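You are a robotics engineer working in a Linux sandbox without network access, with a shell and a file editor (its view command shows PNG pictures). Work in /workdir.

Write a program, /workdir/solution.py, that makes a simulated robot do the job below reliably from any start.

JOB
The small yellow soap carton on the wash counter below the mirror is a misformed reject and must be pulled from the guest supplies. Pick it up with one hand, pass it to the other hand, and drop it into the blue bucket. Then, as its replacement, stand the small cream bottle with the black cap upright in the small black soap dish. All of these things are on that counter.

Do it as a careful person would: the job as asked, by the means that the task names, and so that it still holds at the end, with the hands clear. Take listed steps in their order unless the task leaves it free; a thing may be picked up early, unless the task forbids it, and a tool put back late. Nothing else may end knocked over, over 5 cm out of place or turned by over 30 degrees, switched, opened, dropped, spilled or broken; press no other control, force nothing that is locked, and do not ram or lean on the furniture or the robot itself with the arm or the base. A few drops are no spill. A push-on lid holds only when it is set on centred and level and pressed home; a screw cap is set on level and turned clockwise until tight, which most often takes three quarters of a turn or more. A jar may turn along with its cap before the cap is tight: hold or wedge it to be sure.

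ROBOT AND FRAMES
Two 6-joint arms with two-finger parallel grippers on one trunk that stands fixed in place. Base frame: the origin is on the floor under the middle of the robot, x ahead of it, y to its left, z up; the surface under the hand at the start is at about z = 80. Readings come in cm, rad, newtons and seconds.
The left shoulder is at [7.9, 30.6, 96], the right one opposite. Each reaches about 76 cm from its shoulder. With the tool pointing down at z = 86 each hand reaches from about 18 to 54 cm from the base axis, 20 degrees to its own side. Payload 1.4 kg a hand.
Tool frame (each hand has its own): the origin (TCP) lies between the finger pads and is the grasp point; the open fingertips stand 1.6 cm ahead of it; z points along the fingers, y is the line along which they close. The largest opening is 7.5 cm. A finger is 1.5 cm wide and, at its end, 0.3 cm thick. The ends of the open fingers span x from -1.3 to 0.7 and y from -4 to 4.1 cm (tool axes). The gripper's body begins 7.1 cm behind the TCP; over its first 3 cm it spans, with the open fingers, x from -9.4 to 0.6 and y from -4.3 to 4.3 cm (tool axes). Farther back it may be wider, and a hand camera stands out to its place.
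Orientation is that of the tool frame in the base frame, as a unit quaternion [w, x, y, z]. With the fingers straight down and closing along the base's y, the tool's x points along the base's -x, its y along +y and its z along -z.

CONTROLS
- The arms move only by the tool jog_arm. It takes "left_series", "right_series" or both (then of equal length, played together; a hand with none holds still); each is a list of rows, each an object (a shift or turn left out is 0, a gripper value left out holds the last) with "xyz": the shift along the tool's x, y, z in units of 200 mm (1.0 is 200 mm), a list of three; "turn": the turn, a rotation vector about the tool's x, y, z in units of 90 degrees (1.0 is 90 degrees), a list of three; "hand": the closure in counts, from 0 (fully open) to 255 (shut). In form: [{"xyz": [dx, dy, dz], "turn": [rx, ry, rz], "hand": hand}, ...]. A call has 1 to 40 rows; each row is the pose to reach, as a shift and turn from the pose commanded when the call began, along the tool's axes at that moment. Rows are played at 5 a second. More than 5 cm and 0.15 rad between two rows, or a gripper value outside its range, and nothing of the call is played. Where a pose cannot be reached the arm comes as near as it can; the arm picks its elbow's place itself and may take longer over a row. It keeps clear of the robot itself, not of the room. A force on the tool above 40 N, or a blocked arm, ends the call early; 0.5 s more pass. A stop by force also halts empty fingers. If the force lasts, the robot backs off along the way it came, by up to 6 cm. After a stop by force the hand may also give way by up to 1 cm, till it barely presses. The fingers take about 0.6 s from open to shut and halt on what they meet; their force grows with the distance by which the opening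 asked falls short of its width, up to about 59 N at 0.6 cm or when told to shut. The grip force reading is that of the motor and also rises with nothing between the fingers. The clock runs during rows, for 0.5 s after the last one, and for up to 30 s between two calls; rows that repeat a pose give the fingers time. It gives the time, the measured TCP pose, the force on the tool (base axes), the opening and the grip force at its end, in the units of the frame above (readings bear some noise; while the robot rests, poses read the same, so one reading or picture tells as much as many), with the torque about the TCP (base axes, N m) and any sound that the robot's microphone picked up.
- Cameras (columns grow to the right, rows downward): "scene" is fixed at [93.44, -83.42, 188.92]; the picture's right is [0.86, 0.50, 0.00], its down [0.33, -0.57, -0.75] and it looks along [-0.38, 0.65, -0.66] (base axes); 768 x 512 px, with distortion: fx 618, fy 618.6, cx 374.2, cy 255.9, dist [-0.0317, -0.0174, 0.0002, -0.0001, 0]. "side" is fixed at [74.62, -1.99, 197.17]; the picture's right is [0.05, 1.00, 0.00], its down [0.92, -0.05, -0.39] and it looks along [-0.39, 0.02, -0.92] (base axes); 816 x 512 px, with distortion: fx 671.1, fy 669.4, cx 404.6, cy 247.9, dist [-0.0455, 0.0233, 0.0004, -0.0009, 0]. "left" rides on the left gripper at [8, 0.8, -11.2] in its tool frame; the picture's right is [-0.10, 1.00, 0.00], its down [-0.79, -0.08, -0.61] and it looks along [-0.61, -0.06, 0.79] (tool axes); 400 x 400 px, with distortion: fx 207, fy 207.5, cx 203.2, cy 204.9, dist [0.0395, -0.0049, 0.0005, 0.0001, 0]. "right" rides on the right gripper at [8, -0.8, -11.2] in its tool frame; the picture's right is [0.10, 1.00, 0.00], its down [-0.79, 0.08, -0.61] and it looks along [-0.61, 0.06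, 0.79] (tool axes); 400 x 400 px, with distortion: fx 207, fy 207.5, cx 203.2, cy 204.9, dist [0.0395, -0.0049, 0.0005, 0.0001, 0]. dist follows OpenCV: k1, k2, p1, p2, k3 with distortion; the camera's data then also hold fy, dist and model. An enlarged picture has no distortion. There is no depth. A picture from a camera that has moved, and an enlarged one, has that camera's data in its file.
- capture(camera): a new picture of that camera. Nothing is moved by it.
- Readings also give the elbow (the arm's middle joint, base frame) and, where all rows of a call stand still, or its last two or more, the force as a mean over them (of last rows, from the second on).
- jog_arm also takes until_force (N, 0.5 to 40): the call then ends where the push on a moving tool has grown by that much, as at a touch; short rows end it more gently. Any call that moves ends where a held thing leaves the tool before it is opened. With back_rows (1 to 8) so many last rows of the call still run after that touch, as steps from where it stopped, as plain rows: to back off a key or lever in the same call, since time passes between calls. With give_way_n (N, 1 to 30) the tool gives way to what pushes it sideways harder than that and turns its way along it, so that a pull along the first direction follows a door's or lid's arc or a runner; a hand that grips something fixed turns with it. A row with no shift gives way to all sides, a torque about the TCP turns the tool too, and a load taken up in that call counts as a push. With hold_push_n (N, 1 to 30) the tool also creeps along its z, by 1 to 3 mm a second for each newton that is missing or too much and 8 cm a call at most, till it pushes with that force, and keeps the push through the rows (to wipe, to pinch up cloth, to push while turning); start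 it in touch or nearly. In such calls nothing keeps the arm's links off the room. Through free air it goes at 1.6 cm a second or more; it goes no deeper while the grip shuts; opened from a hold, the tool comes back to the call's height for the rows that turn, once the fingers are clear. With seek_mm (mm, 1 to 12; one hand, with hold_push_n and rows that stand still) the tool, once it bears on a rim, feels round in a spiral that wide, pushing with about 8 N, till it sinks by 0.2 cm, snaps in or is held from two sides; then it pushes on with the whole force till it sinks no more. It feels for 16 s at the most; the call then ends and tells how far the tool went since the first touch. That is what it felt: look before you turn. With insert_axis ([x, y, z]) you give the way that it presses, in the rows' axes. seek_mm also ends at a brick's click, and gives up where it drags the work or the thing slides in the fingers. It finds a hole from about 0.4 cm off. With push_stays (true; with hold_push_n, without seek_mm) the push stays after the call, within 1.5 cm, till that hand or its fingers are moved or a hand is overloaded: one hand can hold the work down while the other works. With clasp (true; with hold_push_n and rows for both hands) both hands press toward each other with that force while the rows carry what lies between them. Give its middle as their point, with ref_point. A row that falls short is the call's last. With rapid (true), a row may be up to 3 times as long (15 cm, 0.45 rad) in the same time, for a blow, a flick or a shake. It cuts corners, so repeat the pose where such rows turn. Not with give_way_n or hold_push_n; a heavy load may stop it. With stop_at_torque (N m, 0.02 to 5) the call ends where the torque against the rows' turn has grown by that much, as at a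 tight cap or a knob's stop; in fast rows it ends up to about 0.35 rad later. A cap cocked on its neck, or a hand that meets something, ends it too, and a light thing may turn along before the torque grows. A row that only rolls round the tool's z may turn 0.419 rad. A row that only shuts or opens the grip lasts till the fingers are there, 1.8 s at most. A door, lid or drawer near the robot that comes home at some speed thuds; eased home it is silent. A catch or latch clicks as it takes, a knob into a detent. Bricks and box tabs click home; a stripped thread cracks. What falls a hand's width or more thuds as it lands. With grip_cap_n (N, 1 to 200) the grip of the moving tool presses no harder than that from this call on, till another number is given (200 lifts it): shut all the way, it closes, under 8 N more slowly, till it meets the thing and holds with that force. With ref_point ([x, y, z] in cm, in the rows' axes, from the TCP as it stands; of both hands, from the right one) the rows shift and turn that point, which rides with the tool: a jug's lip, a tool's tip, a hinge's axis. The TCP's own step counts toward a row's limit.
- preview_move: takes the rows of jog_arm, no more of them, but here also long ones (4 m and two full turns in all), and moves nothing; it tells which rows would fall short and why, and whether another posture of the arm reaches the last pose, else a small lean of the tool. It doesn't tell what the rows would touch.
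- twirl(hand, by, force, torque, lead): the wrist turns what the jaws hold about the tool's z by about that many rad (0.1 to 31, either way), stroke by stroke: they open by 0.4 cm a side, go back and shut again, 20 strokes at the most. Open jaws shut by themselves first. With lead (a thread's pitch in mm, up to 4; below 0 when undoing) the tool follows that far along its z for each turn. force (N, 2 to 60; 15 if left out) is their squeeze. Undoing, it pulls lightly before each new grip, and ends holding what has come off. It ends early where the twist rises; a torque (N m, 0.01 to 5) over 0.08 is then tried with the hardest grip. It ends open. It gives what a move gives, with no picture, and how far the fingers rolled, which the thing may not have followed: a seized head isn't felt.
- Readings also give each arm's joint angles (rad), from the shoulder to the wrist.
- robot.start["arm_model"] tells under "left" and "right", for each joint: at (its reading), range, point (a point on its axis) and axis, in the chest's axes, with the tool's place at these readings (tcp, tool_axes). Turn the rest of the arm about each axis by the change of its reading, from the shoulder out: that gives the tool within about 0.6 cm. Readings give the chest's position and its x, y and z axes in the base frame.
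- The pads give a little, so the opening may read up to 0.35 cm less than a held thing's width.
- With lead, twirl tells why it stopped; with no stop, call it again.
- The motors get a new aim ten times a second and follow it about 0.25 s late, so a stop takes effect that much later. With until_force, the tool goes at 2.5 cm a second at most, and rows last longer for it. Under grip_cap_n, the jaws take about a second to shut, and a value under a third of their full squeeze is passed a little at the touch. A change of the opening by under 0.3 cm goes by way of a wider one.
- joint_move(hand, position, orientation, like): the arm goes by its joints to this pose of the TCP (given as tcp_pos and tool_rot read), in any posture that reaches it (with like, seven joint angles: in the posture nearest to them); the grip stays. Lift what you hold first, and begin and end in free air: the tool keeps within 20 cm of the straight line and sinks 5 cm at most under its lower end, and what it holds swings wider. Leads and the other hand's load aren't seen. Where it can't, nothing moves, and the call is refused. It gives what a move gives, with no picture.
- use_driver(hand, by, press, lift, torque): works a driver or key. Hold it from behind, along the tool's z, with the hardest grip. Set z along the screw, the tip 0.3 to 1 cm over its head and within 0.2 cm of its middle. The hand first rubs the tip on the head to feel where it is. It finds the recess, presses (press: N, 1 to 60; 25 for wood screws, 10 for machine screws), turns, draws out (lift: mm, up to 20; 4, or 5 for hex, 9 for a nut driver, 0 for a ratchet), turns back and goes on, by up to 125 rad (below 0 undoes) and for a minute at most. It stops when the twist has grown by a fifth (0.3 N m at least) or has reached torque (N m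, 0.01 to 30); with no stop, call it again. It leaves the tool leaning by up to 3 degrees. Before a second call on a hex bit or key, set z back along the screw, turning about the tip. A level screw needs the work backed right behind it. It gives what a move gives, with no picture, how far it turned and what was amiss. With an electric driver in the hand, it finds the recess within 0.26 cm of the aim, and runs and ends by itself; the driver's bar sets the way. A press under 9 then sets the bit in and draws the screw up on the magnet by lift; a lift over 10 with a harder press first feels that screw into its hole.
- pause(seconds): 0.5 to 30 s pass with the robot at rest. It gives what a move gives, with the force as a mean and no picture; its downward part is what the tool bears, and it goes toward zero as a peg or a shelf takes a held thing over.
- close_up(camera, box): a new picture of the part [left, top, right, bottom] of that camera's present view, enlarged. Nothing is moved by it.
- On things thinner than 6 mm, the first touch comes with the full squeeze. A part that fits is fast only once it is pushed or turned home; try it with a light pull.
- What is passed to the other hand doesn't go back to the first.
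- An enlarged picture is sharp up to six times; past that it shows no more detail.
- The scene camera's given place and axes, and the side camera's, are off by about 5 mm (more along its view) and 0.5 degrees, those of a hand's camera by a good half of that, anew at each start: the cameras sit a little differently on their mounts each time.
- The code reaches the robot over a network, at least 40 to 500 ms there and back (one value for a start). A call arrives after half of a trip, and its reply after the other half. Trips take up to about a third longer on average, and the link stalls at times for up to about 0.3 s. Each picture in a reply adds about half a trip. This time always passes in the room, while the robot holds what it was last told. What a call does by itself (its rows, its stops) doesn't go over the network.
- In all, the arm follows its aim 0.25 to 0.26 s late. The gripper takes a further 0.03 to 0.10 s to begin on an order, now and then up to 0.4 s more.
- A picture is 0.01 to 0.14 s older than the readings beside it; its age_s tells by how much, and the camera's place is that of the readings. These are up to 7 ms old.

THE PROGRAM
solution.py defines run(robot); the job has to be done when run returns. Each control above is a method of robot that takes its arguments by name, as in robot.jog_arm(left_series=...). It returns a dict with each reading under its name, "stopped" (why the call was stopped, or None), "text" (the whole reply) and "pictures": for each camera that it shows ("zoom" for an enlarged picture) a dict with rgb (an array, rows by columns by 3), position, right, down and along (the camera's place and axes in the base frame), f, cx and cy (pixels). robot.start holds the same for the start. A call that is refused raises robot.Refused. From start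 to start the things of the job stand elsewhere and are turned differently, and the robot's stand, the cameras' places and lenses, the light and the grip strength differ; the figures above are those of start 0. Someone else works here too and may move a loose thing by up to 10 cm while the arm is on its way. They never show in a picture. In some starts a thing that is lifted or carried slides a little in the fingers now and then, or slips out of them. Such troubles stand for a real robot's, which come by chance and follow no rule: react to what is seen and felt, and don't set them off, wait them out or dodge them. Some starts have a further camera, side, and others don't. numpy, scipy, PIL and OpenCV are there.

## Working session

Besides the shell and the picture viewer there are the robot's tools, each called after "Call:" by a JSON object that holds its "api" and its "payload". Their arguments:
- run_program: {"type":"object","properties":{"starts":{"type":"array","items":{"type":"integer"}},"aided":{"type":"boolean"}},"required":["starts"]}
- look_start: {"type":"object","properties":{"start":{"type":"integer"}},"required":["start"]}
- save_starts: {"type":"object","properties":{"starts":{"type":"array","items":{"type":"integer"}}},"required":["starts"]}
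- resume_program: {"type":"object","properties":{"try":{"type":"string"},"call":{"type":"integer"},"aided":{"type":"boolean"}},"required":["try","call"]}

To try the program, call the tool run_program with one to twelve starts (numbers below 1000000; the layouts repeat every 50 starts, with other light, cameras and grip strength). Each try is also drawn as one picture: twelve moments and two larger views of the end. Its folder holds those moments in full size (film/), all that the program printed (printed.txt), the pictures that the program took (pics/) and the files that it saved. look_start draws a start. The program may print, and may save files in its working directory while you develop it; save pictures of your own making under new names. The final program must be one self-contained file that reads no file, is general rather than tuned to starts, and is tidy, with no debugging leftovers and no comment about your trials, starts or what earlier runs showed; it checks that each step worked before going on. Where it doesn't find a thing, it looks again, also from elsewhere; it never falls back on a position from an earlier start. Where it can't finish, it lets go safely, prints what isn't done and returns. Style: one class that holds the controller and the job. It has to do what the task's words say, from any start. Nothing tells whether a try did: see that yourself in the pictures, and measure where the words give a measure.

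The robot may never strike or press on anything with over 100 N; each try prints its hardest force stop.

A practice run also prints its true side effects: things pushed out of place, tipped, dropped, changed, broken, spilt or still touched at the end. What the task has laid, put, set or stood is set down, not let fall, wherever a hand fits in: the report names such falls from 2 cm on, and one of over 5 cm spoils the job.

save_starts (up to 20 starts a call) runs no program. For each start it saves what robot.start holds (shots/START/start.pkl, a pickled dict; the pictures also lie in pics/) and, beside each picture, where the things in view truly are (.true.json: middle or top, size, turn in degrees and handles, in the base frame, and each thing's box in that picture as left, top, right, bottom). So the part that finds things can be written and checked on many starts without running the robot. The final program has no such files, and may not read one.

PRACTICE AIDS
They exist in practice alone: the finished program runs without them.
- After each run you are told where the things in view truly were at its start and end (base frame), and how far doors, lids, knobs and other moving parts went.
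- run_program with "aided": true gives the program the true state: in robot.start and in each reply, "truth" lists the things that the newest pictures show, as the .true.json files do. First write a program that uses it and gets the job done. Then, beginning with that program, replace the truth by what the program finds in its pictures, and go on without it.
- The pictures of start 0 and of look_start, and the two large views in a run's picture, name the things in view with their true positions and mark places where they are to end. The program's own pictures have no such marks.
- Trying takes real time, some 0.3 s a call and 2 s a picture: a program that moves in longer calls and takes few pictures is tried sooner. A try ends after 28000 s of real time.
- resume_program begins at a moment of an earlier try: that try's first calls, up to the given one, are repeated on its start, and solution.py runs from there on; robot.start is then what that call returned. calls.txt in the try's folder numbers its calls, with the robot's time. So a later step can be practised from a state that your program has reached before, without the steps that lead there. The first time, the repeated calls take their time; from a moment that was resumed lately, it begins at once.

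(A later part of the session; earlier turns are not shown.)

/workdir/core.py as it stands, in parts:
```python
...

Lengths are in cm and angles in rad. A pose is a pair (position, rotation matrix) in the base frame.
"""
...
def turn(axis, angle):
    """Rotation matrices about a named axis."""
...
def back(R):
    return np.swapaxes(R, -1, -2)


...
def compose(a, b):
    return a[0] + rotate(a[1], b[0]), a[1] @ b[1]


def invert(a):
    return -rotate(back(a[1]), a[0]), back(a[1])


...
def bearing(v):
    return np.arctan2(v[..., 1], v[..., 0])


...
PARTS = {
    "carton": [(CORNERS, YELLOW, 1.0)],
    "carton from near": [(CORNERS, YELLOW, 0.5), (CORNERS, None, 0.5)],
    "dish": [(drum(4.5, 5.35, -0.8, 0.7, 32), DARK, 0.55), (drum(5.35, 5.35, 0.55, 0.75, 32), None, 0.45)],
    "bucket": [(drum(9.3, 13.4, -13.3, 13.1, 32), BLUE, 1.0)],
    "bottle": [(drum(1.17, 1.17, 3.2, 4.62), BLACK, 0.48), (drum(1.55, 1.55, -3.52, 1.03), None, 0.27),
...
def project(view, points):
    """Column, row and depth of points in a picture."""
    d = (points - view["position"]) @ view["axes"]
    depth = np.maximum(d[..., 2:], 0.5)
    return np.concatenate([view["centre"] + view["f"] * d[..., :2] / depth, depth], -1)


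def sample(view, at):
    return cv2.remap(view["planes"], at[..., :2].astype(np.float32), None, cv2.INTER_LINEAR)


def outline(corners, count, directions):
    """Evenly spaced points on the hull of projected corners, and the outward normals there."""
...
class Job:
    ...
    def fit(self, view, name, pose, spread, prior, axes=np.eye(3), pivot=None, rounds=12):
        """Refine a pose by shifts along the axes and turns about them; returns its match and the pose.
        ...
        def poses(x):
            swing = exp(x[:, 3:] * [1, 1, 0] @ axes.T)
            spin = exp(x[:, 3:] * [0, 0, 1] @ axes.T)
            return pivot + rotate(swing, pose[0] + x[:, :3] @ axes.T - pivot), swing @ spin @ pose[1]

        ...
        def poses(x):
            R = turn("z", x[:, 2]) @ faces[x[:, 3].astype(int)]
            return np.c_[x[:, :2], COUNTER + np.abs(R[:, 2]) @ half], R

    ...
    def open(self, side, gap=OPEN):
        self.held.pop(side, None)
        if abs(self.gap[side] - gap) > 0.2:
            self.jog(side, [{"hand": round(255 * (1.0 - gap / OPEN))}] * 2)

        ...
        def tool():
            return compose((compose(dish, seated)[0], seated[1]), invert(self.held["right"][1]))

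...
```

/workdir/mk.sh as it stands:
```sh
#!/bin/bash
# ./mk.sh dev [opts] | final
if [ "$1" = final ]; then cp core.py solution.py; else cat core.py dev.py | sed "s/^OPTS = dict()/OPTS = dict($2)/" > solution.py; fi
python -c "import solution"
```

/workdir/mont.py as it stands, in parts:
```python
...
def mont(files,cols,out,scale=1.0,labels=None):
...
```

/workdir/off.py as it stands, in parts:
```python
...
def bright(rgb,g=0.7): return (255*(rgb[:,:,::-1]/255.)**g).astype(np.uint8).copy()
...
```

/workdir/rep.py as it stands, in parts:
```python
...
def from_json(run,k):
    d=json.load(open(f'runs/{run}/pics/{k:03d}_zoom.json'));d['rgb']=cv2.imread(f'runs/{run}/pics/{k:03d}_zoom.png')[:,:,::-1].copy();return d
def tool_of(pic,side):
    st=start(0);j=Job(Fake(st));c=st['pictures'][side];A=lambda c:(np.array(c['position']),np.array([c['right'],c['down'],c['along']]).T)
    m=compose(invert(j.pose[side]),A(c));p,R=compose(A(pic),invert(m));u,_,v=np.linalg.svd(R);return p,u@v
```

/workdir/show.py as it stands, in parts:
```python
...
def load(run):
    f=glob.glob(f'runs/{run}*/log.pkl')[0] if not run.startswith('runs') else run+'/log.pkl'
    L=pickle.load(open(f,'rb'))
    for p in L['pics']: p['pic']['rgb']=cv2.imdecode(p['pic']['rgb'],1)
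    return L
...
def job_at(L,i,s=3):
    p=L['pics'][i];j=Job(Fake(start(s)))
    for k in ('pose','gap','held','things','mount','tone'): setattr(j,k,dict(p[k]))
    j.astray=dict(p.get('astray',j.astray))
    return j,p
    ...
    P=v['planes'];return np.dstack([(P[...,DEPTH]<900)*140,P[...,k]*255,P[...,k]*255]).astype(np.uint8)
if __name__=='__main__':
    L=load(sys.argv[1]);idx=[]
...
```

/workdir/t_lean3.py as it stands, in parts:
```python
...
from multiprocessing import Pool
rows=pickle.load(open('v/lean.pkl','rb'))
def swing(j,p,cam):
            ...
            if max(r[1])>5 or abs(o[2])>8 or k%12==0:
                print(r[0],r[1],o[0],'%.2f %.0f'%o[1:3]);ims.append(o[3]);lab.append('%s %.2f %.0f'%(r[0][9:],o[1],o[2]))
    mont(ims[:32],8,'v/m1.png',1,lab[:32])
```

View /workdir/v/m1.png

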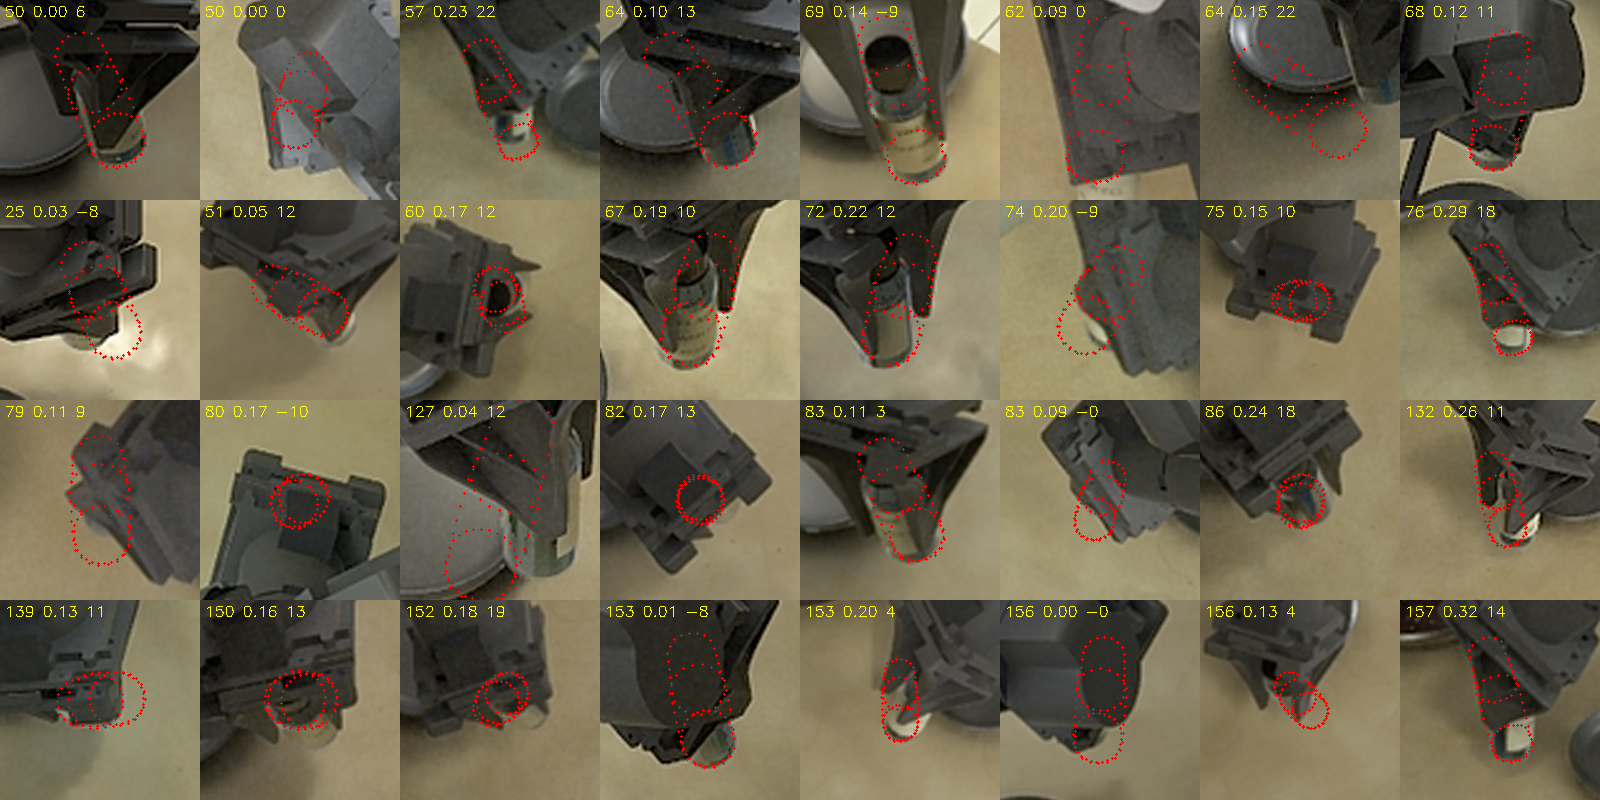

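```bash
cd /workdir && export OMP_NUM_THREADS=1 OPENBLAS_NUM_THREADS=1 MALLOC_TRIM_THRESHOLD_=1000000000 MALLOC_MMAP_THRESHOLD_=1000000000 && cat > t_lean4.py <<'E'
"""lean of the held bottle from the curve of the label's edges"""
from show import *
from multiprocessing import Pool
import core
rows=pickle.load(open('v/lean.pkl','rb'))
old=core.match
W=float(sys.argv[1]) if len(sys.argv)>1 else 0.5
def arcs(view,poses):
    toward=bearing((view['position']-poses[0][0])@poses[1][0])+np.linspace(-1.15,1.15,16)
    a,z=np.tile(toward,2),np.repeat([-3.52,1.03],16)
    return project(view,poses[0][:,None]+np.c_[1.55*np.cos(a),1.55*np.sin(a),z]@back(poses[1]))
def match2(view,name,poses,band,fine=True):
    base=old(view,name,poses,band,fine)
    at=arcs(view,poses)
    n=(at-np.roll(at,16,1))*[1,1,0];n/=np.linalg.norm(n,axis=-1,keepdims=True)
    step=n*np.maximum(band*view['f']/at[...,2:],1.2)
    d=sample(view,at-step)-sample(view,at+step)
    rise=np.linalg.norm(d[...,:3]*(3.0,7.0,12.0),axis=-1)*(d[...,0]>0)
    rise=rise/(1.5+rise)
    return (1-W)*base+W*rise.mean(1)
core.match=match2
def swing(j,p,grip):
    view=j.view('right',p['pic'],'bottle');tool=j.pose['right']
    axes=tool[1]@turn('y',np.arctan2(grip[1][0,2],grip[1][2,2]))
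    spread=np.array([0.4,0.15,0.8,0.06,0.2,0.03])
    s,seen,_=max([j.fit(view,'bottle',compose(tool,grip),spread,1.5*spread,axes,tool[0]) for _ in range(2)],key=lambda r:r[0])
    g=compose(invert(tool),seen)
    a=lambda g:np.arctan2(g[1][0,2],g[1][2,2])
    im=cv2.resize(bright(p['pic']['rgb']),None,fx=1.5,fy=1.5,interpolation=cv2.INTER_CUBIC)
    for u in np.r_[arcs(view,(seen[0][None],seen[1][None]))[0],outline(project(view,seen[0][None,None]+PARTS['bottle'][0][0]@seen[1].T),20,32)[0][0]]: cv2.circle(im,((u[:2]+.5)*1.5).round().astype(int).tolist(),1,(0,0,255),-1)
    return s,np.degrees((a(g)-a(grip)+np.pi)%(2*np.pi)-np.pi),im[90:490,215:415]
def one(r):
    L=load('runs/'+r['run']);out=[]
    for i in (r['before'],r['idx'][0],r['idx'][-1]):
        j,p=job_at(L,i);out.append(swing(j,p,r['grip0']))
    return r['run'],r['tilt'],np.array([o[:2] for o in out]),[o[2] for o in out]
if __name__=='__main__':
    with Pool(2) as pool: R=pool.map(one,rows,1)
    ok=[r for r in R if max(r[1])<6];A=np.array([r[2][:,1] for r in ok])
    for k,n in enumerate(('before','lift','last')): print(n,'%.1f %.1f'%(A[:,k].mean(),A[:,k].std()),np.percentile(A[:,k],[0,5,50,95,100]))
    for k in (1,2): D=A[:,k]-A[:,0];print('diff %.1f %.1f'%(D.mean(),D.std()),np.percentile(D,[0,5,50,95,100]))
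    ims=[];lab=[]
    for r in R:
        if max(r[1])>5 or np.abs(r[2][1:,1]-r[2][0,1]).max()>7:
            print(r[0],r[1],r[2][:,1].round(0),r[2][:,0]);ims+=r[3];lab+=['%s %.2f %.0f'%(r[0][9:],*x) for x in r[2]]
    mont(ims[:27],9,'v/m1.png',1,lab[:27])
E
time python t_lean4.py 0.5
```

```text
before 0.6 5.7 [-9.2  -6.14 -1.68 10.13 19.96]
lift 2.5 6.5 [-8.81 -6.85  3.12 12.01 14.91]
last 0.4 5.4 [-9.46 -7.02 -0.29  9.15 11.87]
diff 2.0 6.1 [-14.92  -6.75   0.18  11.95  19.55]
diff -0.2 6.2 [-15.8  -11.25   0.08   9.6   13.39]
019_start52 [2, 1, 2, 2] [-7. 10. -7.] [0.53 0.52 0.4 ]
019_start56 [1, 1, 0, 1] [-3.  9.  6.] [0.39 0.37 0.35]
019_start65 [2, 0, 0, 0] [ 2. -6. -9.] [0.28 0.24 0.26]
022_start55 [3, 2, 3, 3] [ 3. 13.  3.] [0.49 0.49 0.46]
022_start62 [1, 1, 3, 2] [-4.  3.  9.] [0.49 0.42 0.46]
022_start64 [2, 0, 0, 0] [-1. -1.  8.] [0.6  0.48 0.45]
022_start68 [1, 1, 1, 1] [-2.  9.  7.] [0.6  0.56 0.48]
026_start28 [2, 1, 2, 2] [20. 11. 10.] [0.37 0.29 0.31]
028_start20 [2, 0, 0, 0] [-0.  5.  8.] [0.39 0.42 0.53]
028_start27 [2, 1] [ 3. 10.  5.] [0.52 0.4  0.33]
028_start28 [2, 1, 2, 2] [ 5.  8. -8.] [0.35 0.28 0.27]
029_start20 [1, 1, 1, 0] [-0. 11.  4.] [0.42 0.5  0.36]
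029_start77 [1, 2] [ 3.  1. 12.] [0.45 0.29 0.28]
029_start78 [19] [ 4. 17. 17.] [0.33 0.33 0.33]
030_start51 [2, 1, 2, 2] [-5. -7.  5.] [0.62 0.45 0.44]
030_start59 [2, 1, 0, 0] [ 9.  8. -7.] [0.56 0.55 0.44]
030_start71 [2, 0, 0, 0] [-4. -6.  4.] [0.39 0.26 0.31]
030_start73 [2, 1, 1] [ 1. 12.  7.] [0.4  0.37 0.4 ]
030_start74 [1, 2, 4, 5] [-3.  7.  6.] [0.42 0.31 0.42]
030_start75 [1, 1, 2, 1] [-5. 14.  0.] [0.5  0.49 0.39]
030_start76 [2, 0, 0, 1] [ 7.  7. -2.] [0.38 0.32 0.27]
032_start35 [1, 1, 0] [ 6.  9. -5.] [0.55 0.53 0.58]
033_start30 [1, 1, 3, 3] [-3. 10.  3.] [0.58 0.52 0.38]
033_start35 [1, 1, 1] [ 7.  5. -4.] [0.59 0.46 0.45]
033_start73 [2, 1, 0] [ 1. 15.  8.] [0.4  0.35 0.38]
033_start77 [2, 2] [ 3. 10.  5.] [0.49 0.39 0.45]
033_start85 [0, 1, 1] [ 1. 11.  6.] [0.55 0.5  0.42]
034_start127 [1, 1, 1, 2] [ 7. -4. -5.] [0.63 0.38 0.33]
034_start130 [1, 1, 2, 2] [-3.  9.  4.] [0.58 0.56 0.39]
034_start135 [2, 1, 2] [ 6.  3. -5.] [0.56 0.42 0.34]
034_start82 [2, 1, 2, 1] [ 4. -1. -5.] [0.57 0.56 0.46]
034_start83 [1, 1, 2, 1] [-4.  3.  3.] [0.35 0.26 0.32]
034_start84 [2, 1, 1] [ 3. 12. -3.] [0.4  0.4  0.33]
035_start136 [1, 1, 1, 1] [-3.  6.  6.] [0.53 0.48 0.42]
035_start188 [1, 0, 2] [-4.  8.  7.] [0.42 0.43 0.45]
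036_start139 [2, 0, 0, 1] [-2.  5.  6.] [0.47 0.32 0.3 ]
036_start153 [14, 16, 16, 16] [  3.  -3. -16.] [0.51 0.53 0.52]
036_start155 [2, 3, 3, 2] [ 5.  4. -9.] [0.56 0.5  0.39]
036_start156 [1, 1, 1, 0] [ 6. -8.  4.] [0.45 0.41 0.4 ]
036_start158 [2, 1, 1, 1] [-3.  7. -6.] [0.33 0.23 0.32]
036_start188 [1, 1, 1] [-2.  8.  8.] [0.46 0.41 0.42]
real	1m21.116s
user	2m37.952s
sys	0m0.932s
```

View /workdir/v/m1.png

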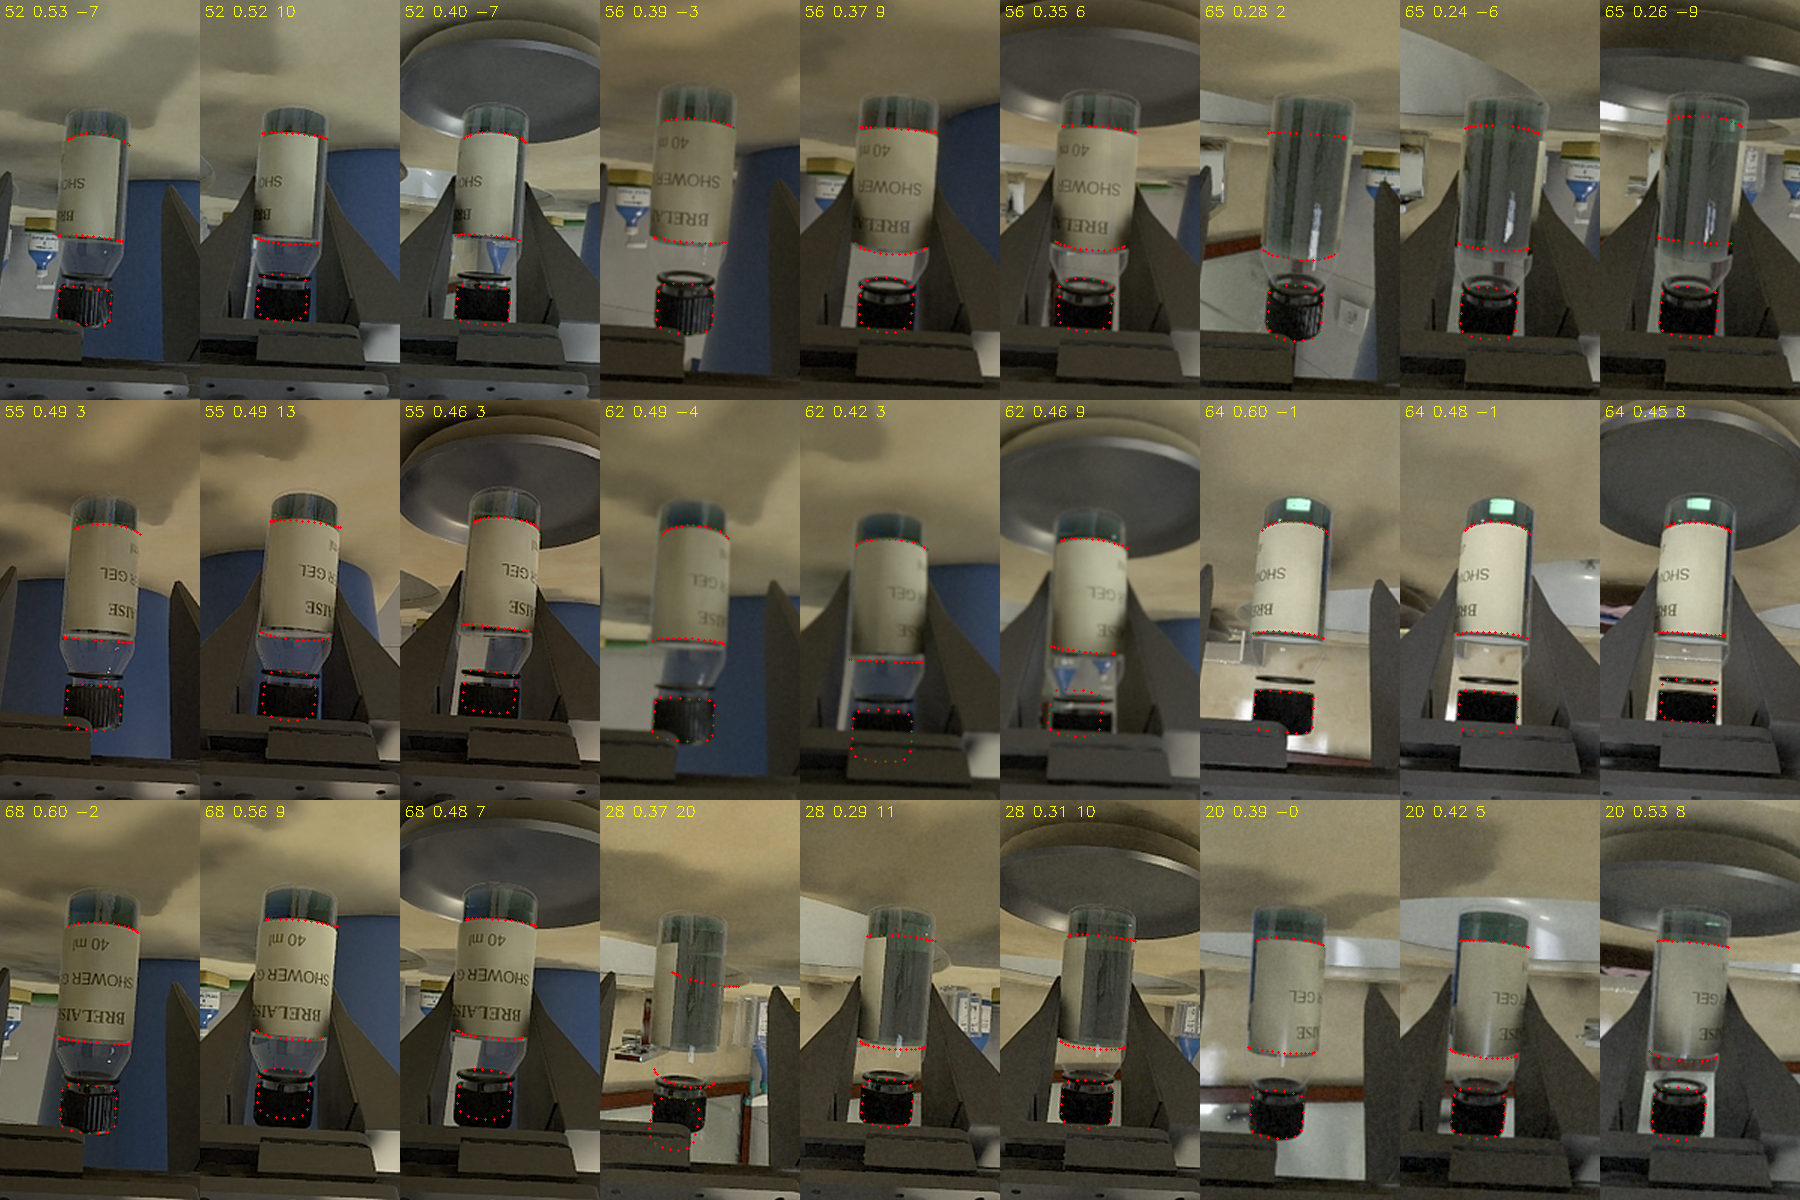

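```bash
cd /workdir; ./mk.sh final && cmp core.py solution.py && awk 'length>120' solution.py; python -m pyflakes solution.py 2>&1 | head; grep -n -i -E "print\(|open\(.*['\"]w|pickle|truth|debug" solution.py; wc -l solution.py
```

```text
python3.13: No module named pyflakes
1352:                print("While clearing up:", trouble)
1357:                print("Not done:", what)
1366:                print("Setback:", trouble)
1369:                print("Giving up:", trouble)
1377 solution.py
```

Call:
{"api": "run_program", "payload": {"starts": [40,41,42,43,44,45,46,47,48,49]}}

```text
start 40: the program ran to its end; ended at 240 s after 126 calls; force stops 0; side effects: none; picture: runs/037_start40/film.png
truly, at the start (base frame, cm): soap box middle [47.5, -6.5, 80.8], turned -42.0 degrees; bucket middle [57.6, 14.5, 93.2], turned 91.0 degrees; shower gel bottle middle [55.1, -7.5, 84.5], turned 145.0 degrees; soap dish top [49.3, -20.3, 80.5], turned 94.0 degrees; soap dish middle [49.3, -20.3, 80.8], turned 94.0 degrees; towel ring middle [36.0, -45.0, 67.0], turned to 0.0 degrees (shut 0.0, open 100.0); bottle cap middle [55.1, -7.5, 88.6], turned 145.0 degrees
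truly, at the end (base frame, cm): soap box middle [51.2, 15.2, 82.5], turned -6.0 degrees; bucket middle [57.6, 14.5, 93.2], turned 91.0 degrees; shower gel bottle middle [49.7, -20.0, 85.0], turned 143.0 degrees; soap dish top [49.3, -20.3, 80.5], turned 94.0 degrees; bottle cap middle [49.7, -20.0, 89.1], turned 143.0 degrees; soap dish middle [49.3, -20.3, 80.8], turned 94.0 degrees; towel ring middle [36.0, -45.0, 67.0], turned to 0.0 degrees (shut 0.0, open 100.0)
truly, parts that move: towel ring turns from 0 (shut) to 100 (open) degrees: 0 at the start, 0 to 0 on the way, 0 at the end; bucket handle turns from 93 (shut) to -93 (open) degrees: 93 at the start, 93 to 93 on the way, 93 at the end; right cupboard door turns from 0 (shut) to 100 (open) degrees: 0 at the start, 0 to 0 on the way, 0 at the end
Setback: the carton slipped out of the right hand

start 41: the program ran to its end; ended at 214 s after 95 calls; force stops 0; side effects: none; picture: runs/037_start41/film.png
truly, at the start (base frame, cm): soap box middle [58.0, -10.5, 80.8], turned -137.0 degrees; bucket middle [60.8, 16.4, 93.2], turned -83.0 degrees; shower gel bottle middle [69.9, -7.0, 84.5], turned -104.0 degrees; soap dish top [58.0, -30.7, 80.5], turned 67.0 degrees; soap dish middle [58.0, -30.7, 80.8], turned 67.0 degrees; bucket handle middle [47.6, 14.7, 103.8], turned to 93.0 degrees (shut 93.0, open -93.0); towel ring middle [41.0, -50.0, 67.0], turned to 0.0 degrees (shut 0.0, open 100.0); bottle cap middle [69.9, -7.0, 88.6], turned -104.0 degrees
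truly, at the end (base frame, cm): soap box middle [54.2, 19.0, 83.4], turned 14.0 degrees; bucket middle [60.8, 16.4, 93.2], turned -83.0 degrees; shower gel bottle middle [58.3, -30.7, 85.0], turned -103.0 degrees; soap dish top [58.0, -30.7, 80.5], turned 67.0 degrees; bottle cap middle [58.3, -30.7, 89.1], turned -103.0 degrees; bucket handle middle [47.6, 14.8, 103.8], turned to 93.0 degrees (shut 93.0, open -93.0); soap dish middle [58.0, -30.7, 80.8], turned 67.0 degrees; towel ring middle [41.0, -50.0, 67.0], turned to 0.0 degrees (shut 0.0, open 100.0)
truly, parts that move: bucket handle turns from 93 (shut) to -93 (open) degrees: 93 at the start, 93 to 93 on the way, 93 at the end; towel ring turns from 0 (shut) to 100 (open) degrees: 0 at the start, 0 to 0 on the way, 0 at the end; right cupboard door turns from 0 (shut) to 100 (open) degrees: 0 at the start, 0 to 0 on the way, 0 at the end; basin stopper slides from 0 (shut) to 13 (open) mm: 13 at the start, 13 to 13 on the way, 13 at the end

start 42: the program ran to its end; ended at 251 s after 128 calls; force stops 0; side effects: none; picture: runs/037_start42/film.png
truly, at the start (base frame, cm): soap box middle [55.1, -14.0, 80.8], turned -73.0 degrees; bucket middle [62.5, 16.1, 93.2], turned 178.0 degrees; shower gel bottle middle [58.6, -1.5, 84.5], turned -99.0 degrees; soap dish top [54.4, -26.7, 80.5], turned -156.0 degrees; soap dish middle [54.4, -26.7, 80.8], turned -156.0 degrees; towel ring middle [36.0, -50.0, 67.0], turned to 0.0 degrees (shut 0.0, open 100.0); bottle cap middle [58.6, -1.5, 88.6], turned -99.0 degrees; bucket handle middle [63.1, 29.4, 103.8], turned to 93.0 degrees (shut 93.0, open -93.0)
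truly, at the end (base frame, cm): soap box middle [60.8, 19.9, 81.2], turned -136.0 degrees; bucket middle [62.5, 16.1, 93.2], turned 177.0 degrees; shower gel bottle middle [54.4, -27.6, 85.0], turned -98.0 degrees; soap dish top [54.4, -26.7, 80.5], turned -156.0 degrees; bottle cap middle [54.4, -27.6, 89.1], turned -98.0 degrees; soap dish middle [54.4, -26.7, 80.8], turned -156.0 degrees; bucket handle middle [63.0, 29.4, 103.8], turned to 93.0 degrees (shut 93.0, open -93.0); towel ring middle [36.0, -50.0, 67.0], turned to 0.0 degrees (shut 0.0, open 100.0)
truly, parts that move: towel ring turns from 0 (shut) to 100 (open) degrees: 0 at the start, 0 to 0 on the way, 0 at the end; bucket handle turns from 93 (shut) to -93 (open) degrees: 93 at the start, 93 to 93 on the way, 93 at the end; right cupboard door turns from 0 (shut) to 100 (open) degrees: 0 at the start, 0 to 0 on the way, 0 at the end
Setback: the carton slipped out of the right hand

start 43: the program ran to its end; ended at 227 s after 108 calls; force stops 0; side effects: none; picture: runs/037_start43/film.png
truly, at the start (base frame, cm): soap box middle [43.6, -17.2, 80.8], turned -132.0 degrees; bucket middle [53.3, 27.6, 93.2], turned -94.0 degrees; shower gel bottle middle [66.2, 4.7, 84.5], turned 56.0 degrees; soap dish top [58.2, -24.1, 80.5], turned 83.0 degrees; soap dish middle [58.2, -24.1, 80.8], turned 83.0 degrees; towel ring middle [36.0, -40.0, 67.0], turned to 0.0 degrees (shut 0.0, open 100.0); bucket handle middle [40.1, 28.5, 103.8], turned to 93.0 degrees (shut 93.0, open -93.0); bottle cap middle [66.2, 4.7, 88.6], turned 56.0 degrees; cleaning cloth middle [83.6, -34.5, 81.8], its own corners [[82.1, -26.4, 80.7], [83.5, -38.7, 81.4], [83.6, -33.8, 83.1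], [83.0, -29.6, 80.9]], 35% lying open
truly, at the end (base frame, cm): soap box middle [54.1, 23.3, 81.2], turned 100.0 degrees; bucket middle [53.3, 27.6, 93.2], turned -94.0 degrees; shower gel bottle middle [58.5, -24.3, 85.0], turned 56.0 degrees; soap dish top [58.2, -24.1, 80.5], turned 83.0 degrees; bucket handle middle [40.1, 28.5, 103.8], turned to 93.0 degrees (shut 93.0, open -93.0); bottle cap middle [58.5, -24.3, 89.1], turned 56.0 degrees; soap dish middle [58.2, -24.1, 80.8], turned 83.0 degrees; towel ring middle [36.0, -40.0, 67.0], turned to 0.0 degrees (shut 0.0, open 100.0)
truly, parts that move: towel ring turns from 0 (shut) to 100 (open) degrees: 0 at the start, 0 to 0 on the way, 0 at the end; bucket handle turns from 93 (shut) to -93 (open) degrees: 93 at the start, 93 to 93 on the way, 93 at the end; right cupboard door turns from 0 (shut) to 100 (open) degrees: 0 at the start, 0 to 0 on the way, 0 at the end; basin stopper slides from 0 (shut) to 13 (open) mm: 13 at the start, 13 to 13 on the way, 13 at the end

start 44: the program ran to its end; ended at 202 s after 94 calls; force stops 0; side effects: none; picture: runs/037_start44/film.png
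truly, at the start (base frame, cm): soap box middle [46.9, -0.3, 80.8], turned 52.0 degrees; bucket middle [53.3, 20.5, 93.2], turned -92.0 degrees; shower gel bottle middle [62.5, -12.2, 84.5], turned -83.0 degrees; soap dish top [56.9, -32.2, 80.5], turned -78.0 degrees; soap dish middle [56.9, -32.2, 80.8], turned -78.0 degrees; bucket handle middle [40.0, 21.0, 103.8], turned to 93.0 degrees (shut 93.0, open -93.0); towel ring middle [36.0, -45.0, 67.0], turned to 0.0 degrees (shut 0.0, open 100.0); bottle cap middle [62.5, -12.2, 88.6], turned -83.0 degrees; squeegee middle [75.3, 51.8, 81.2], turned 90.0 degrees; top drawer middle [63.2, 45.2, 58.0], slid to 0.0 (shut 0.0, open 38.0)
truly, at the end (base frame, cm): soap box middle [53.7, 19.1, 82.5], turned -8.0 degrees; bucket middle [53.3, 20.5, 93.2], turned -92.0 degrees; shower gel bottle middle [57.1, -32.4, 85.0], turned -84.0 degrees; soap dish top [56.9, -32.2, 80.5], turned -78.0 degrees; bucket handle middle [40.0, 21.0, 103.8], turned to 93.0 degrees (shut 93.0, open -93.0); bottle cap middle [57.1, -32.4, 89.1], turned -84.0 degrees; soap dish middle [56.9, -32.2, 80.8], turned -78.0 degrees; towel ring middle [36.0, -45.0, 67.0], turned to 0.0 degrees (shut 0.0, open 100.0)
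truly, parts that move: bucket handle turns from 93 (shut) to -93 (open) degrees: 93 at the start, 93 to 93 on the way, 93 at the end; towel ring turns from 0 (shut) to 100 (open) degrees: 0 at the start, 0 to 0 on the way, 0 at the end; top drawer slides from 0 (shut) to 380 (open) mm: 0 at the start, 0 to 0 on the way, 0 at the end; basin stopper slides from 0 (shut) to 13 (open) mm: 13 at the start, 13 to 13 on the way, 13 at the end

start 45: the program ran to its end; ended at 214 s after 96 calls; force stops 0; side effects: none; picture: runs/037_start45/film.png
truly, at the start (base frame, cm): soap box middle [55.4, -6.1, 80.8], turned 94.0 degrees; bucket middle [52.1, 26.0, 93.2], turned -179.0 degrees; shower gel bottle middle [59.5, 7.4, 84.5], turned -164.0 degrees; soap dish top [51.8, -19.6, 80.5], turned 57.0 degrees; soap dish middle [51.8, -19.6, 80.8], turned 57.0 degrees; towel ring middle [36.0, -40.0, 67.0], turned to 0.0 degrees (shut 0.0, open 100.0); bucket handle middle [51.8, 39.3, 103.8], turned to 93.0 degrees (shut 93.0, open -93.0); bottle cap middle [59.5, 7.4, 88.6], turned -164.0 degrees; cleaning cloth middle [83.6, -34.5, 81.8], its own corners [[82.1, -26.4, 80.7], [83.5, -38.7, 81.4], [83.6, -33.8, 83.1], [83.0, -29.6, 80.9]], 35% lying open
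truly, at the end (base frame, cm): soap box middle [48.7, 31.5, 81.2], turned -161.0 degrees; bucket middle [52.1, 26.0, 93.2], turned -179.0 degrees; shower gel bottle middle [52.0, -19.7, 85.0], turned -164.0 degrees; soap dish top [51.8, -19.6, 80.5], turned 57.0 degrees; bucket handle middle [51.8, 39.3, 103.8], turned to 93.0 degrees (shut 93.0, open -93.0); bottle cap middle [52.0, -19.7, 89.1], turned -164.0 degrees; soap dish middle [51.8, -19.6, 80.8], turned 57.0 degrees; towel ring middle [36.0, -40.0, 67.0], turned to 0.0 degrees (shut 0.0, open 100.0)
truly, parts that move: towel ring turns from 0 (shut) to 100 (open) degrees: 0 at the start, 0 to 0 on the way, 0 at the end; bucket handle turns from 93 (shut) to -93 (open) degrees: 93 at the start, 93 to 93 on the way, 93 at the end; right cupboard door turns from 0 (shut) to 100 (open) degrees: 0 at the start, 0 to 0 on the way, 0 at the end; basin stopper slides from 0 (shut) to 13 (open) mm: 13 at the start, 13 to 13 on the way, 13 at the end

start 46: the program ran to its end; ended at 225 s after 108 calls; force stops 0; side effects: none; picture: runs/037_start46/film.png
truly, at the start (base frame, cm): soap box middle [40.1, -10.3, 80.8], turned 105.0 degrees; bucket middle [50.8, 18.3, 93.2], turned 48.0 degrees; shower gel bottle middle [52.4, -11.5, 84.5], turned -88.0 degrees; soap dish top [42.9, -29.8, 80.5], turned 68.0 degrees; soap dish middle [42.9, -29.8, 80.8], turned 68.0 degrees; bottle cap middle [52.4, -11.5, 88.6], turned -88.0 degrees; towel ring middle [31.0, -45.0, 67.0], turned to 0.0 degrees (shut 0.0, open 100.0); squeegee middle [70.3, 51.8, 81.2], turned 90.0 degrees; top drawer middle [58.2, 45.2, 58.0], slid to 0.0 (shut 0.0, open 38.0); cleaning cloth middle [78.6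, -39.5, 81.8], its own corners [[77.1, -31.4, 80.7], [78.5, -43.7, 81.4], [78.6, -38.8, 83.1], [78.0, -34.6, 80.9]], 35% lying open; round tray middle [79.2, -39.5, 81.5], turned -90.0 degrees; bucket handle middle [60.7, 9.5, 103.8], turned to 93.0 degrees (shut 93.0, open -93.0); sponge middle [79.0, 44.0, 81.6]
truly, at the end (base frame, cm): soap box middle [44.4, 17.8, 82.5], turned -179.0 degrees; bucket middle [50.8, 18.3, 93.2], turned 48.0 degrees; shower gel bottle middle [43.1, -29.9, 85.0], turned -89.0 degrees; soap dish top [42.9, -29.8, 80.5], turned 68.0 degrees; bottle cap middle [43.1, -29.9, 89.1], turned -89.0 degrees; soap dish middle [42.9, -29.8, 80.8], turned 68.0 degrees; towel ring middle [31.0, -45.0, 67.0], turned to 0.0 degrees (shut 0.0, open 100.0)
truly, parts that move: towel ring turns from 0 (shut) to 100 (open) degrees: 0 at the start, 0 to 0 on the way, 0 at the end; top drawer slides from 0 (shut) to 380 (open) mm: 0 at the start, 0 to 0 on the way, 0 at the end; bucket handle turns from 93 (shut) to -93 (open) degrees: 93 at the start, 93 to 93 on the way, 93 at the end; right cupboard door turns from 0 (shut) to 100 (open) degrees: 0 at the start, 0 to 0 on the way, 0 at the end
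Setback: the bottle slid in the fingers

start 47: the program ran to its end; ended at 211 s after 105 calls; force stops 0; side effects: none; picture: runs/037_start47/film.png
truly, at the start (base frame, cm): soap box middle [48.1, -3.7, 80.8], turned 146.0 degrees; bucket middle [59.2, 22.2, 93.2], turned 91.0 degrees; shower gel bottle middle [61.6, -8.0, 84.5], turned -101.0 degrees; soap dish top [56.5, -20.0, 80.5], turned 178.0 degrees; soap dish middle [56.5, -20.0, 80.8], turned 178.0 degrees; towel ring middle [36.0, -40.0, 67.0], turned to 0.0 degrees (shut 0.0, open 100.0); bottle cap middle [61.6, -8.0, 88.6], turned -101.0 degrees; cleaning cloth middle [83.6, -34.5, 81.8], its own corners [[82.1, -26.4, 80.7], [83.5, -38.7, 81.4], [83.6, -33.8, 83.1], [83.0, -29.6, 80.9]], 35% lying open
truly, at the end (base frame, cm): soap box middle [53.2, 25.2, 83.9], turned -32.0 degrees; bucket middle [59.2, 22.2, 93.2], turned 91.0 degrees; shower gel bottle middle [56.5, -19.6, 85.0], turned -102.0 degrees; soap dish top [56.5, -20.0, 80.5], turned 178.0 degrees; bottle cap middle [56.5, -19.6, 89.1], turned -102.0 degrees; soap dish middle [56.5, -20.0, 80.8], turned 178.0 degrees; towel ring middle [36.0, -40.0, 67.0], turned to 0.0 degrees (shut 0.0, open 100.0)
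truly, parts that move: towel ring turns from 0 (shut) to 100 (open) degrees: 0 at the start, 0 to 0 on the way, 0 at the end; bucket handle turns from 93 (shut) to -93 (open) degrees: 93 at the start, 93 to 93 on the way, 93 at the end; right cupboard door turns from 0 (shut) to 100 (open) degrees: 0 at the start, 0 to 0 on the way, 0 at the end; basin stopper slides from 0 (shut) to 13 (open) mm: 13 at the start, 13 to 13 on the way, 13 at the end

start 48: the program ran to its end; ended at 203 s after 103 calls; force stops 0; side effects: none; picture: runs/037_start48/film.png
truly, at the start (base frame, cm): soap box middle [51.7, -18.2, 80.8], turned -109.0 degrees; bucket middle [57.9, 15.3, 93.2], turned 9.0 degrees; shower gel bottle middle [65.5, -19.2, 84.5], turned 125.0 degrees; soap dish top [55.6, -30.9, 80.5], turned -147.0 degrees; soap dish middle [55.6, -30.9, 80.8], turned -147.0 degrees; bottle cap middle [65.5, -19.2, 88.6], turned 125.0 degrees; towel ring middle [36.0, -50.0, 67.0], turned to 0.0 degrees (shut 0.0, open 100.0); bucket handle middle [60.0, 2.2, 103.8], turned to 93.0 degrees (shut 93.0, open -93.0)
truly, at the end (base frame, cm): soap box middle [53.0, 20.9, 83.4], turned 64.0 degrees; bucket middle [57.9, 15.3, 93.2], turned 9.0 degrees; shower gel bottle middle [55.8, -30.9, 85.0], turned 125.0 degrees; soap dish top [55.6, -30.9, 80.5], turned -147.0 degrees; bottle cap middle [55.8, -30.9, 89.1], turned 125.0 degrees; soap dish middle [55.6, -30.9, 80.8], turned -147.0 degrees; towel ring middle [36.0, -50.0, 67.0], turned to 0.0 degrees (shut 0.0, open 100.0); bucket handle middle [60.0, 2.2, 103.8], turned to 93.0 degrees (shut 93.0, open -93.0)
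truly, parts that move: towel ring turns from 0 (shut) to 100 (open) degrees: 0 at the start, 0 to 0 on the way, 0 at the end; bucket handle turns from 93 (shut) to -93 (open) degrees: 93 at the start, 93 to 93 on the way, 93 at the end; right cupboard door turns from 0 (shut) to 100 (open) degrees: 0 at the start, 0 to 0 on the way, 0 at the end; basin stopper slides from 0 (shut) to 13 (open) mm: 13 at the start, 13 to 13 on the way, 13 at the end

start 49: the program ran to its end; ended at 277 s after 126 calls; force stops 0; side effects: none; picture: runs/037_start49/film.png
truly, at the start (base frame, cm): soap box middle [38.8, -1.5, 80.8], turned 53.0 degrees; bucket middle [47.9, 24.4, 93.2], turned -6.0 degrees; shower gel bottle middle [47.4, 0.5, 84.5], turned 87.0 degrees; soap dish top [50.0, -14.8, 80.5], turned 161.0 degrees; soap dish middle [50.0, -14.8, 80.8], turned 161.0 degrees; towel ring middle [31.0, -40.0, 67.0], turned to 0.0 degrees (shut 0.0, open 100.0); bottle cap middle [47.4, 0.5, 88.6], turned 87.0 degrees; cleaning cloth middle [78.6, -34.5, 81.8], its own corners [[77.1, -26.4, 80.7], [78.5, -38.7, 81.4], [78.6, -33.8, 83.1], [78.0, -29.6, 80.9]], 35% lying open; round tray middle [79.2, -34.5, 81.5], turned -90.0 degrees; bucket handle middle [46.6, 11.2, 103.8], turned to 93.0 degrees (shut 93.0, open -93.0)
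truly, at the end (base frame, cm): soap box middle [40.3, 25.4, 83.4], turned 46.0 degrees; bucket middle [47.9, 24.4, 93.2], turned -6.0 degrees; shower gel bottle middle [50.0, -15.1, 85.0], turned 87.0 degrees; soap dish top [50.0, -14.8, 80.5], turned 161.0 degrees; bottle cap middle [50.0, -15.1, 89.1], turned 87.0 degrees; soap dish middle [50.0, -14.8, 80.8], turned 161.0 degrees; bucket handle middle [46.6, 11.2, 103.8], turned to 93.0 degrees (shut 93.0, open -93.0); towel ring middle [31.0, -40.0, 67.0], turned to 0.0 degrees (shut 0.0, open 100.0)
truly, parts that move: towel ring turns from 0 (shut) to 100 (open) degrees: 0 at the start, 0 to 0 on the way, 0 at the end; bucket handle turns from 93 (shut) to -93 (open) degrees: 93 at the start, 93 to 93 on the way, 93 at the end; left cupboard door turns from 0 (shut) to 100 (open) degrees: 0 at the start, 0 to 0 on the way, 0 at the end
```

```bash
cd /workdir; cmp core.py solution.py && echo same; ls runs/037_start40 runs/037_start40/film; ls runs/037_start40/pics | head -8; cat rep.py | head -30
```

```text
same
runs/037_start40:
calls.txt
film
film.png
pics
printed.txt
solution.py

runs/037_start40/film:
00_0s.png
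01_19s.png
02_33s.png
03_51s.png
04_72s.png
05_83s.png
06_110s.png
07_123s.png
08_149s.png
09_184s.png
10_206s.png
11_240s.png
000_left.json
000_left.png
000_right.json
000_right.png
000_scene.json
000_scene.png
000_side.json
000_side.png
from show import *
import json
def from_json(run,k):
    d=json.load(open(f'runs/{run}/pics/{k:03d}_zoom.json'));d['rgb']=cv2.imread(f'runs/{run}/pics/{k:03d}_zoom.png')[:,:,::-1].copy();return d
def tool_of(pic,side):
    st=start(0);j=Job(Fake(st));c=st['pictures'][side];A=lambda c:(np.array(c['position']),np.array([c['right'],c['down'],c['along']]).T)
    m=compose(invert(j.pose[side]),A(c));p,R=compose(A(pic),invert(m));u,_,v=np.linalg.svd(R);return p,u@v
```

View /workdir/runs/037_start42/film.png

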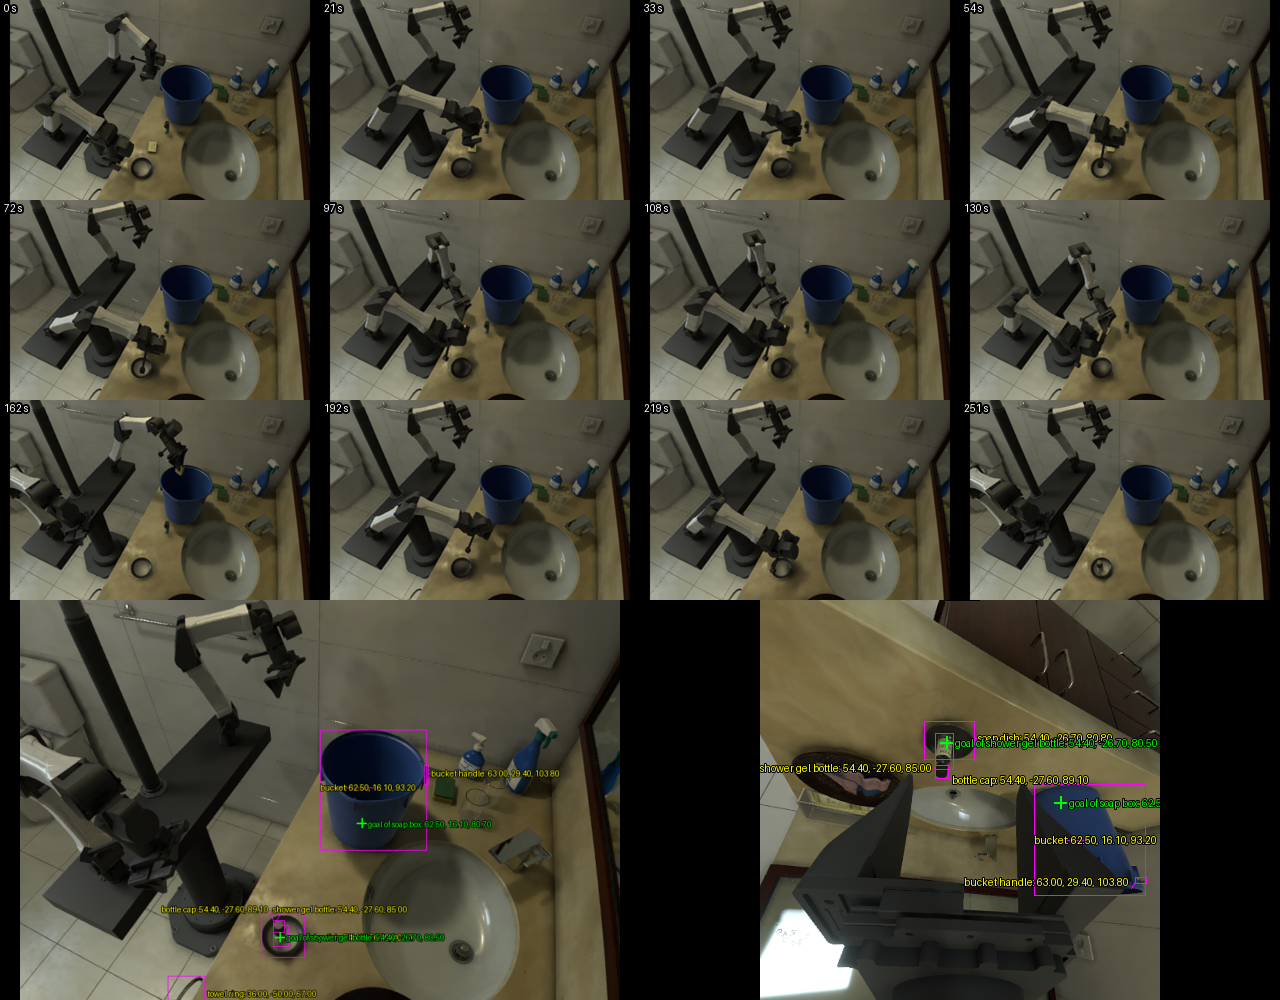

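```bash
cd /workdir && export OMP_NUM_THREADS=1 && cat > t_sheet.py <<'E'
from rep import *
import glob
ims=[];lab=[]
runs=sorted(glob.glob(f'runs/{sys.argv[1]}_start*'))
rows=[[],[],[]]
for r in runs:
    run=r[5:];left=[]
    for f in sorted(glob.glob(r+'/pics/*_zoom.png')):
        k=int(f.split('/')[-1][:3]);d=from_json(run,k)
        if d['rgb'].shape[0]==400 and d['rgb'].shape[1]==400: left.append((k,d))
    # the left camera's pictures: its 'right' axis differs by mount; tell by the run of pictures before the drop
    calls=[l.split() for l in open(r+'/calls.txt')]
    Y=[]
    for k,d in left:
        a=tool_of(d,'left')[0];Y.append((k,d,a))
    # last hand picture with y>+15 is the left hand's inspect or calibration; take the sequence by heading
    L=[(k,d) for k,d,a in Y if bearing(tool_of(d,'left')[1][:,2])<0.05 and k>12]
    L=[x for x in L if tool_of(x[1],'left')[0][2]>85.5]
    runs_=[[L[0]]]
    for x in L[1:]:
        if x[0]==runs_[-1][-1][0]+1: runs_[-1].append(x)
        else: runs_.append([x])
    seq=max(runs_,key=len)
    for j,(k,d) in enumerate(seq[-2:]): rows[j].append((cv2.resize(bright(d['rgb'])[20:320,60:340],(180,193)),f'{run[9:]} #{k}'))
    end=cv2.imread(sorted(glob.glob(r+'/film/*.png'))[-1])
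    h,w=end.shape[:2];rows[2].append((cv2.resize(bright(end[:,:,::-1])[:,int(.12*w):int(.74*w)],(180,193)),run[9:]+' end'))
A=sum(rows,[]);mont([a for a,_ in A],len(runs),'v/m1.png',1,[b for _,b in A])
E
python t_sheet.py 037
```

```text
(no output)
```

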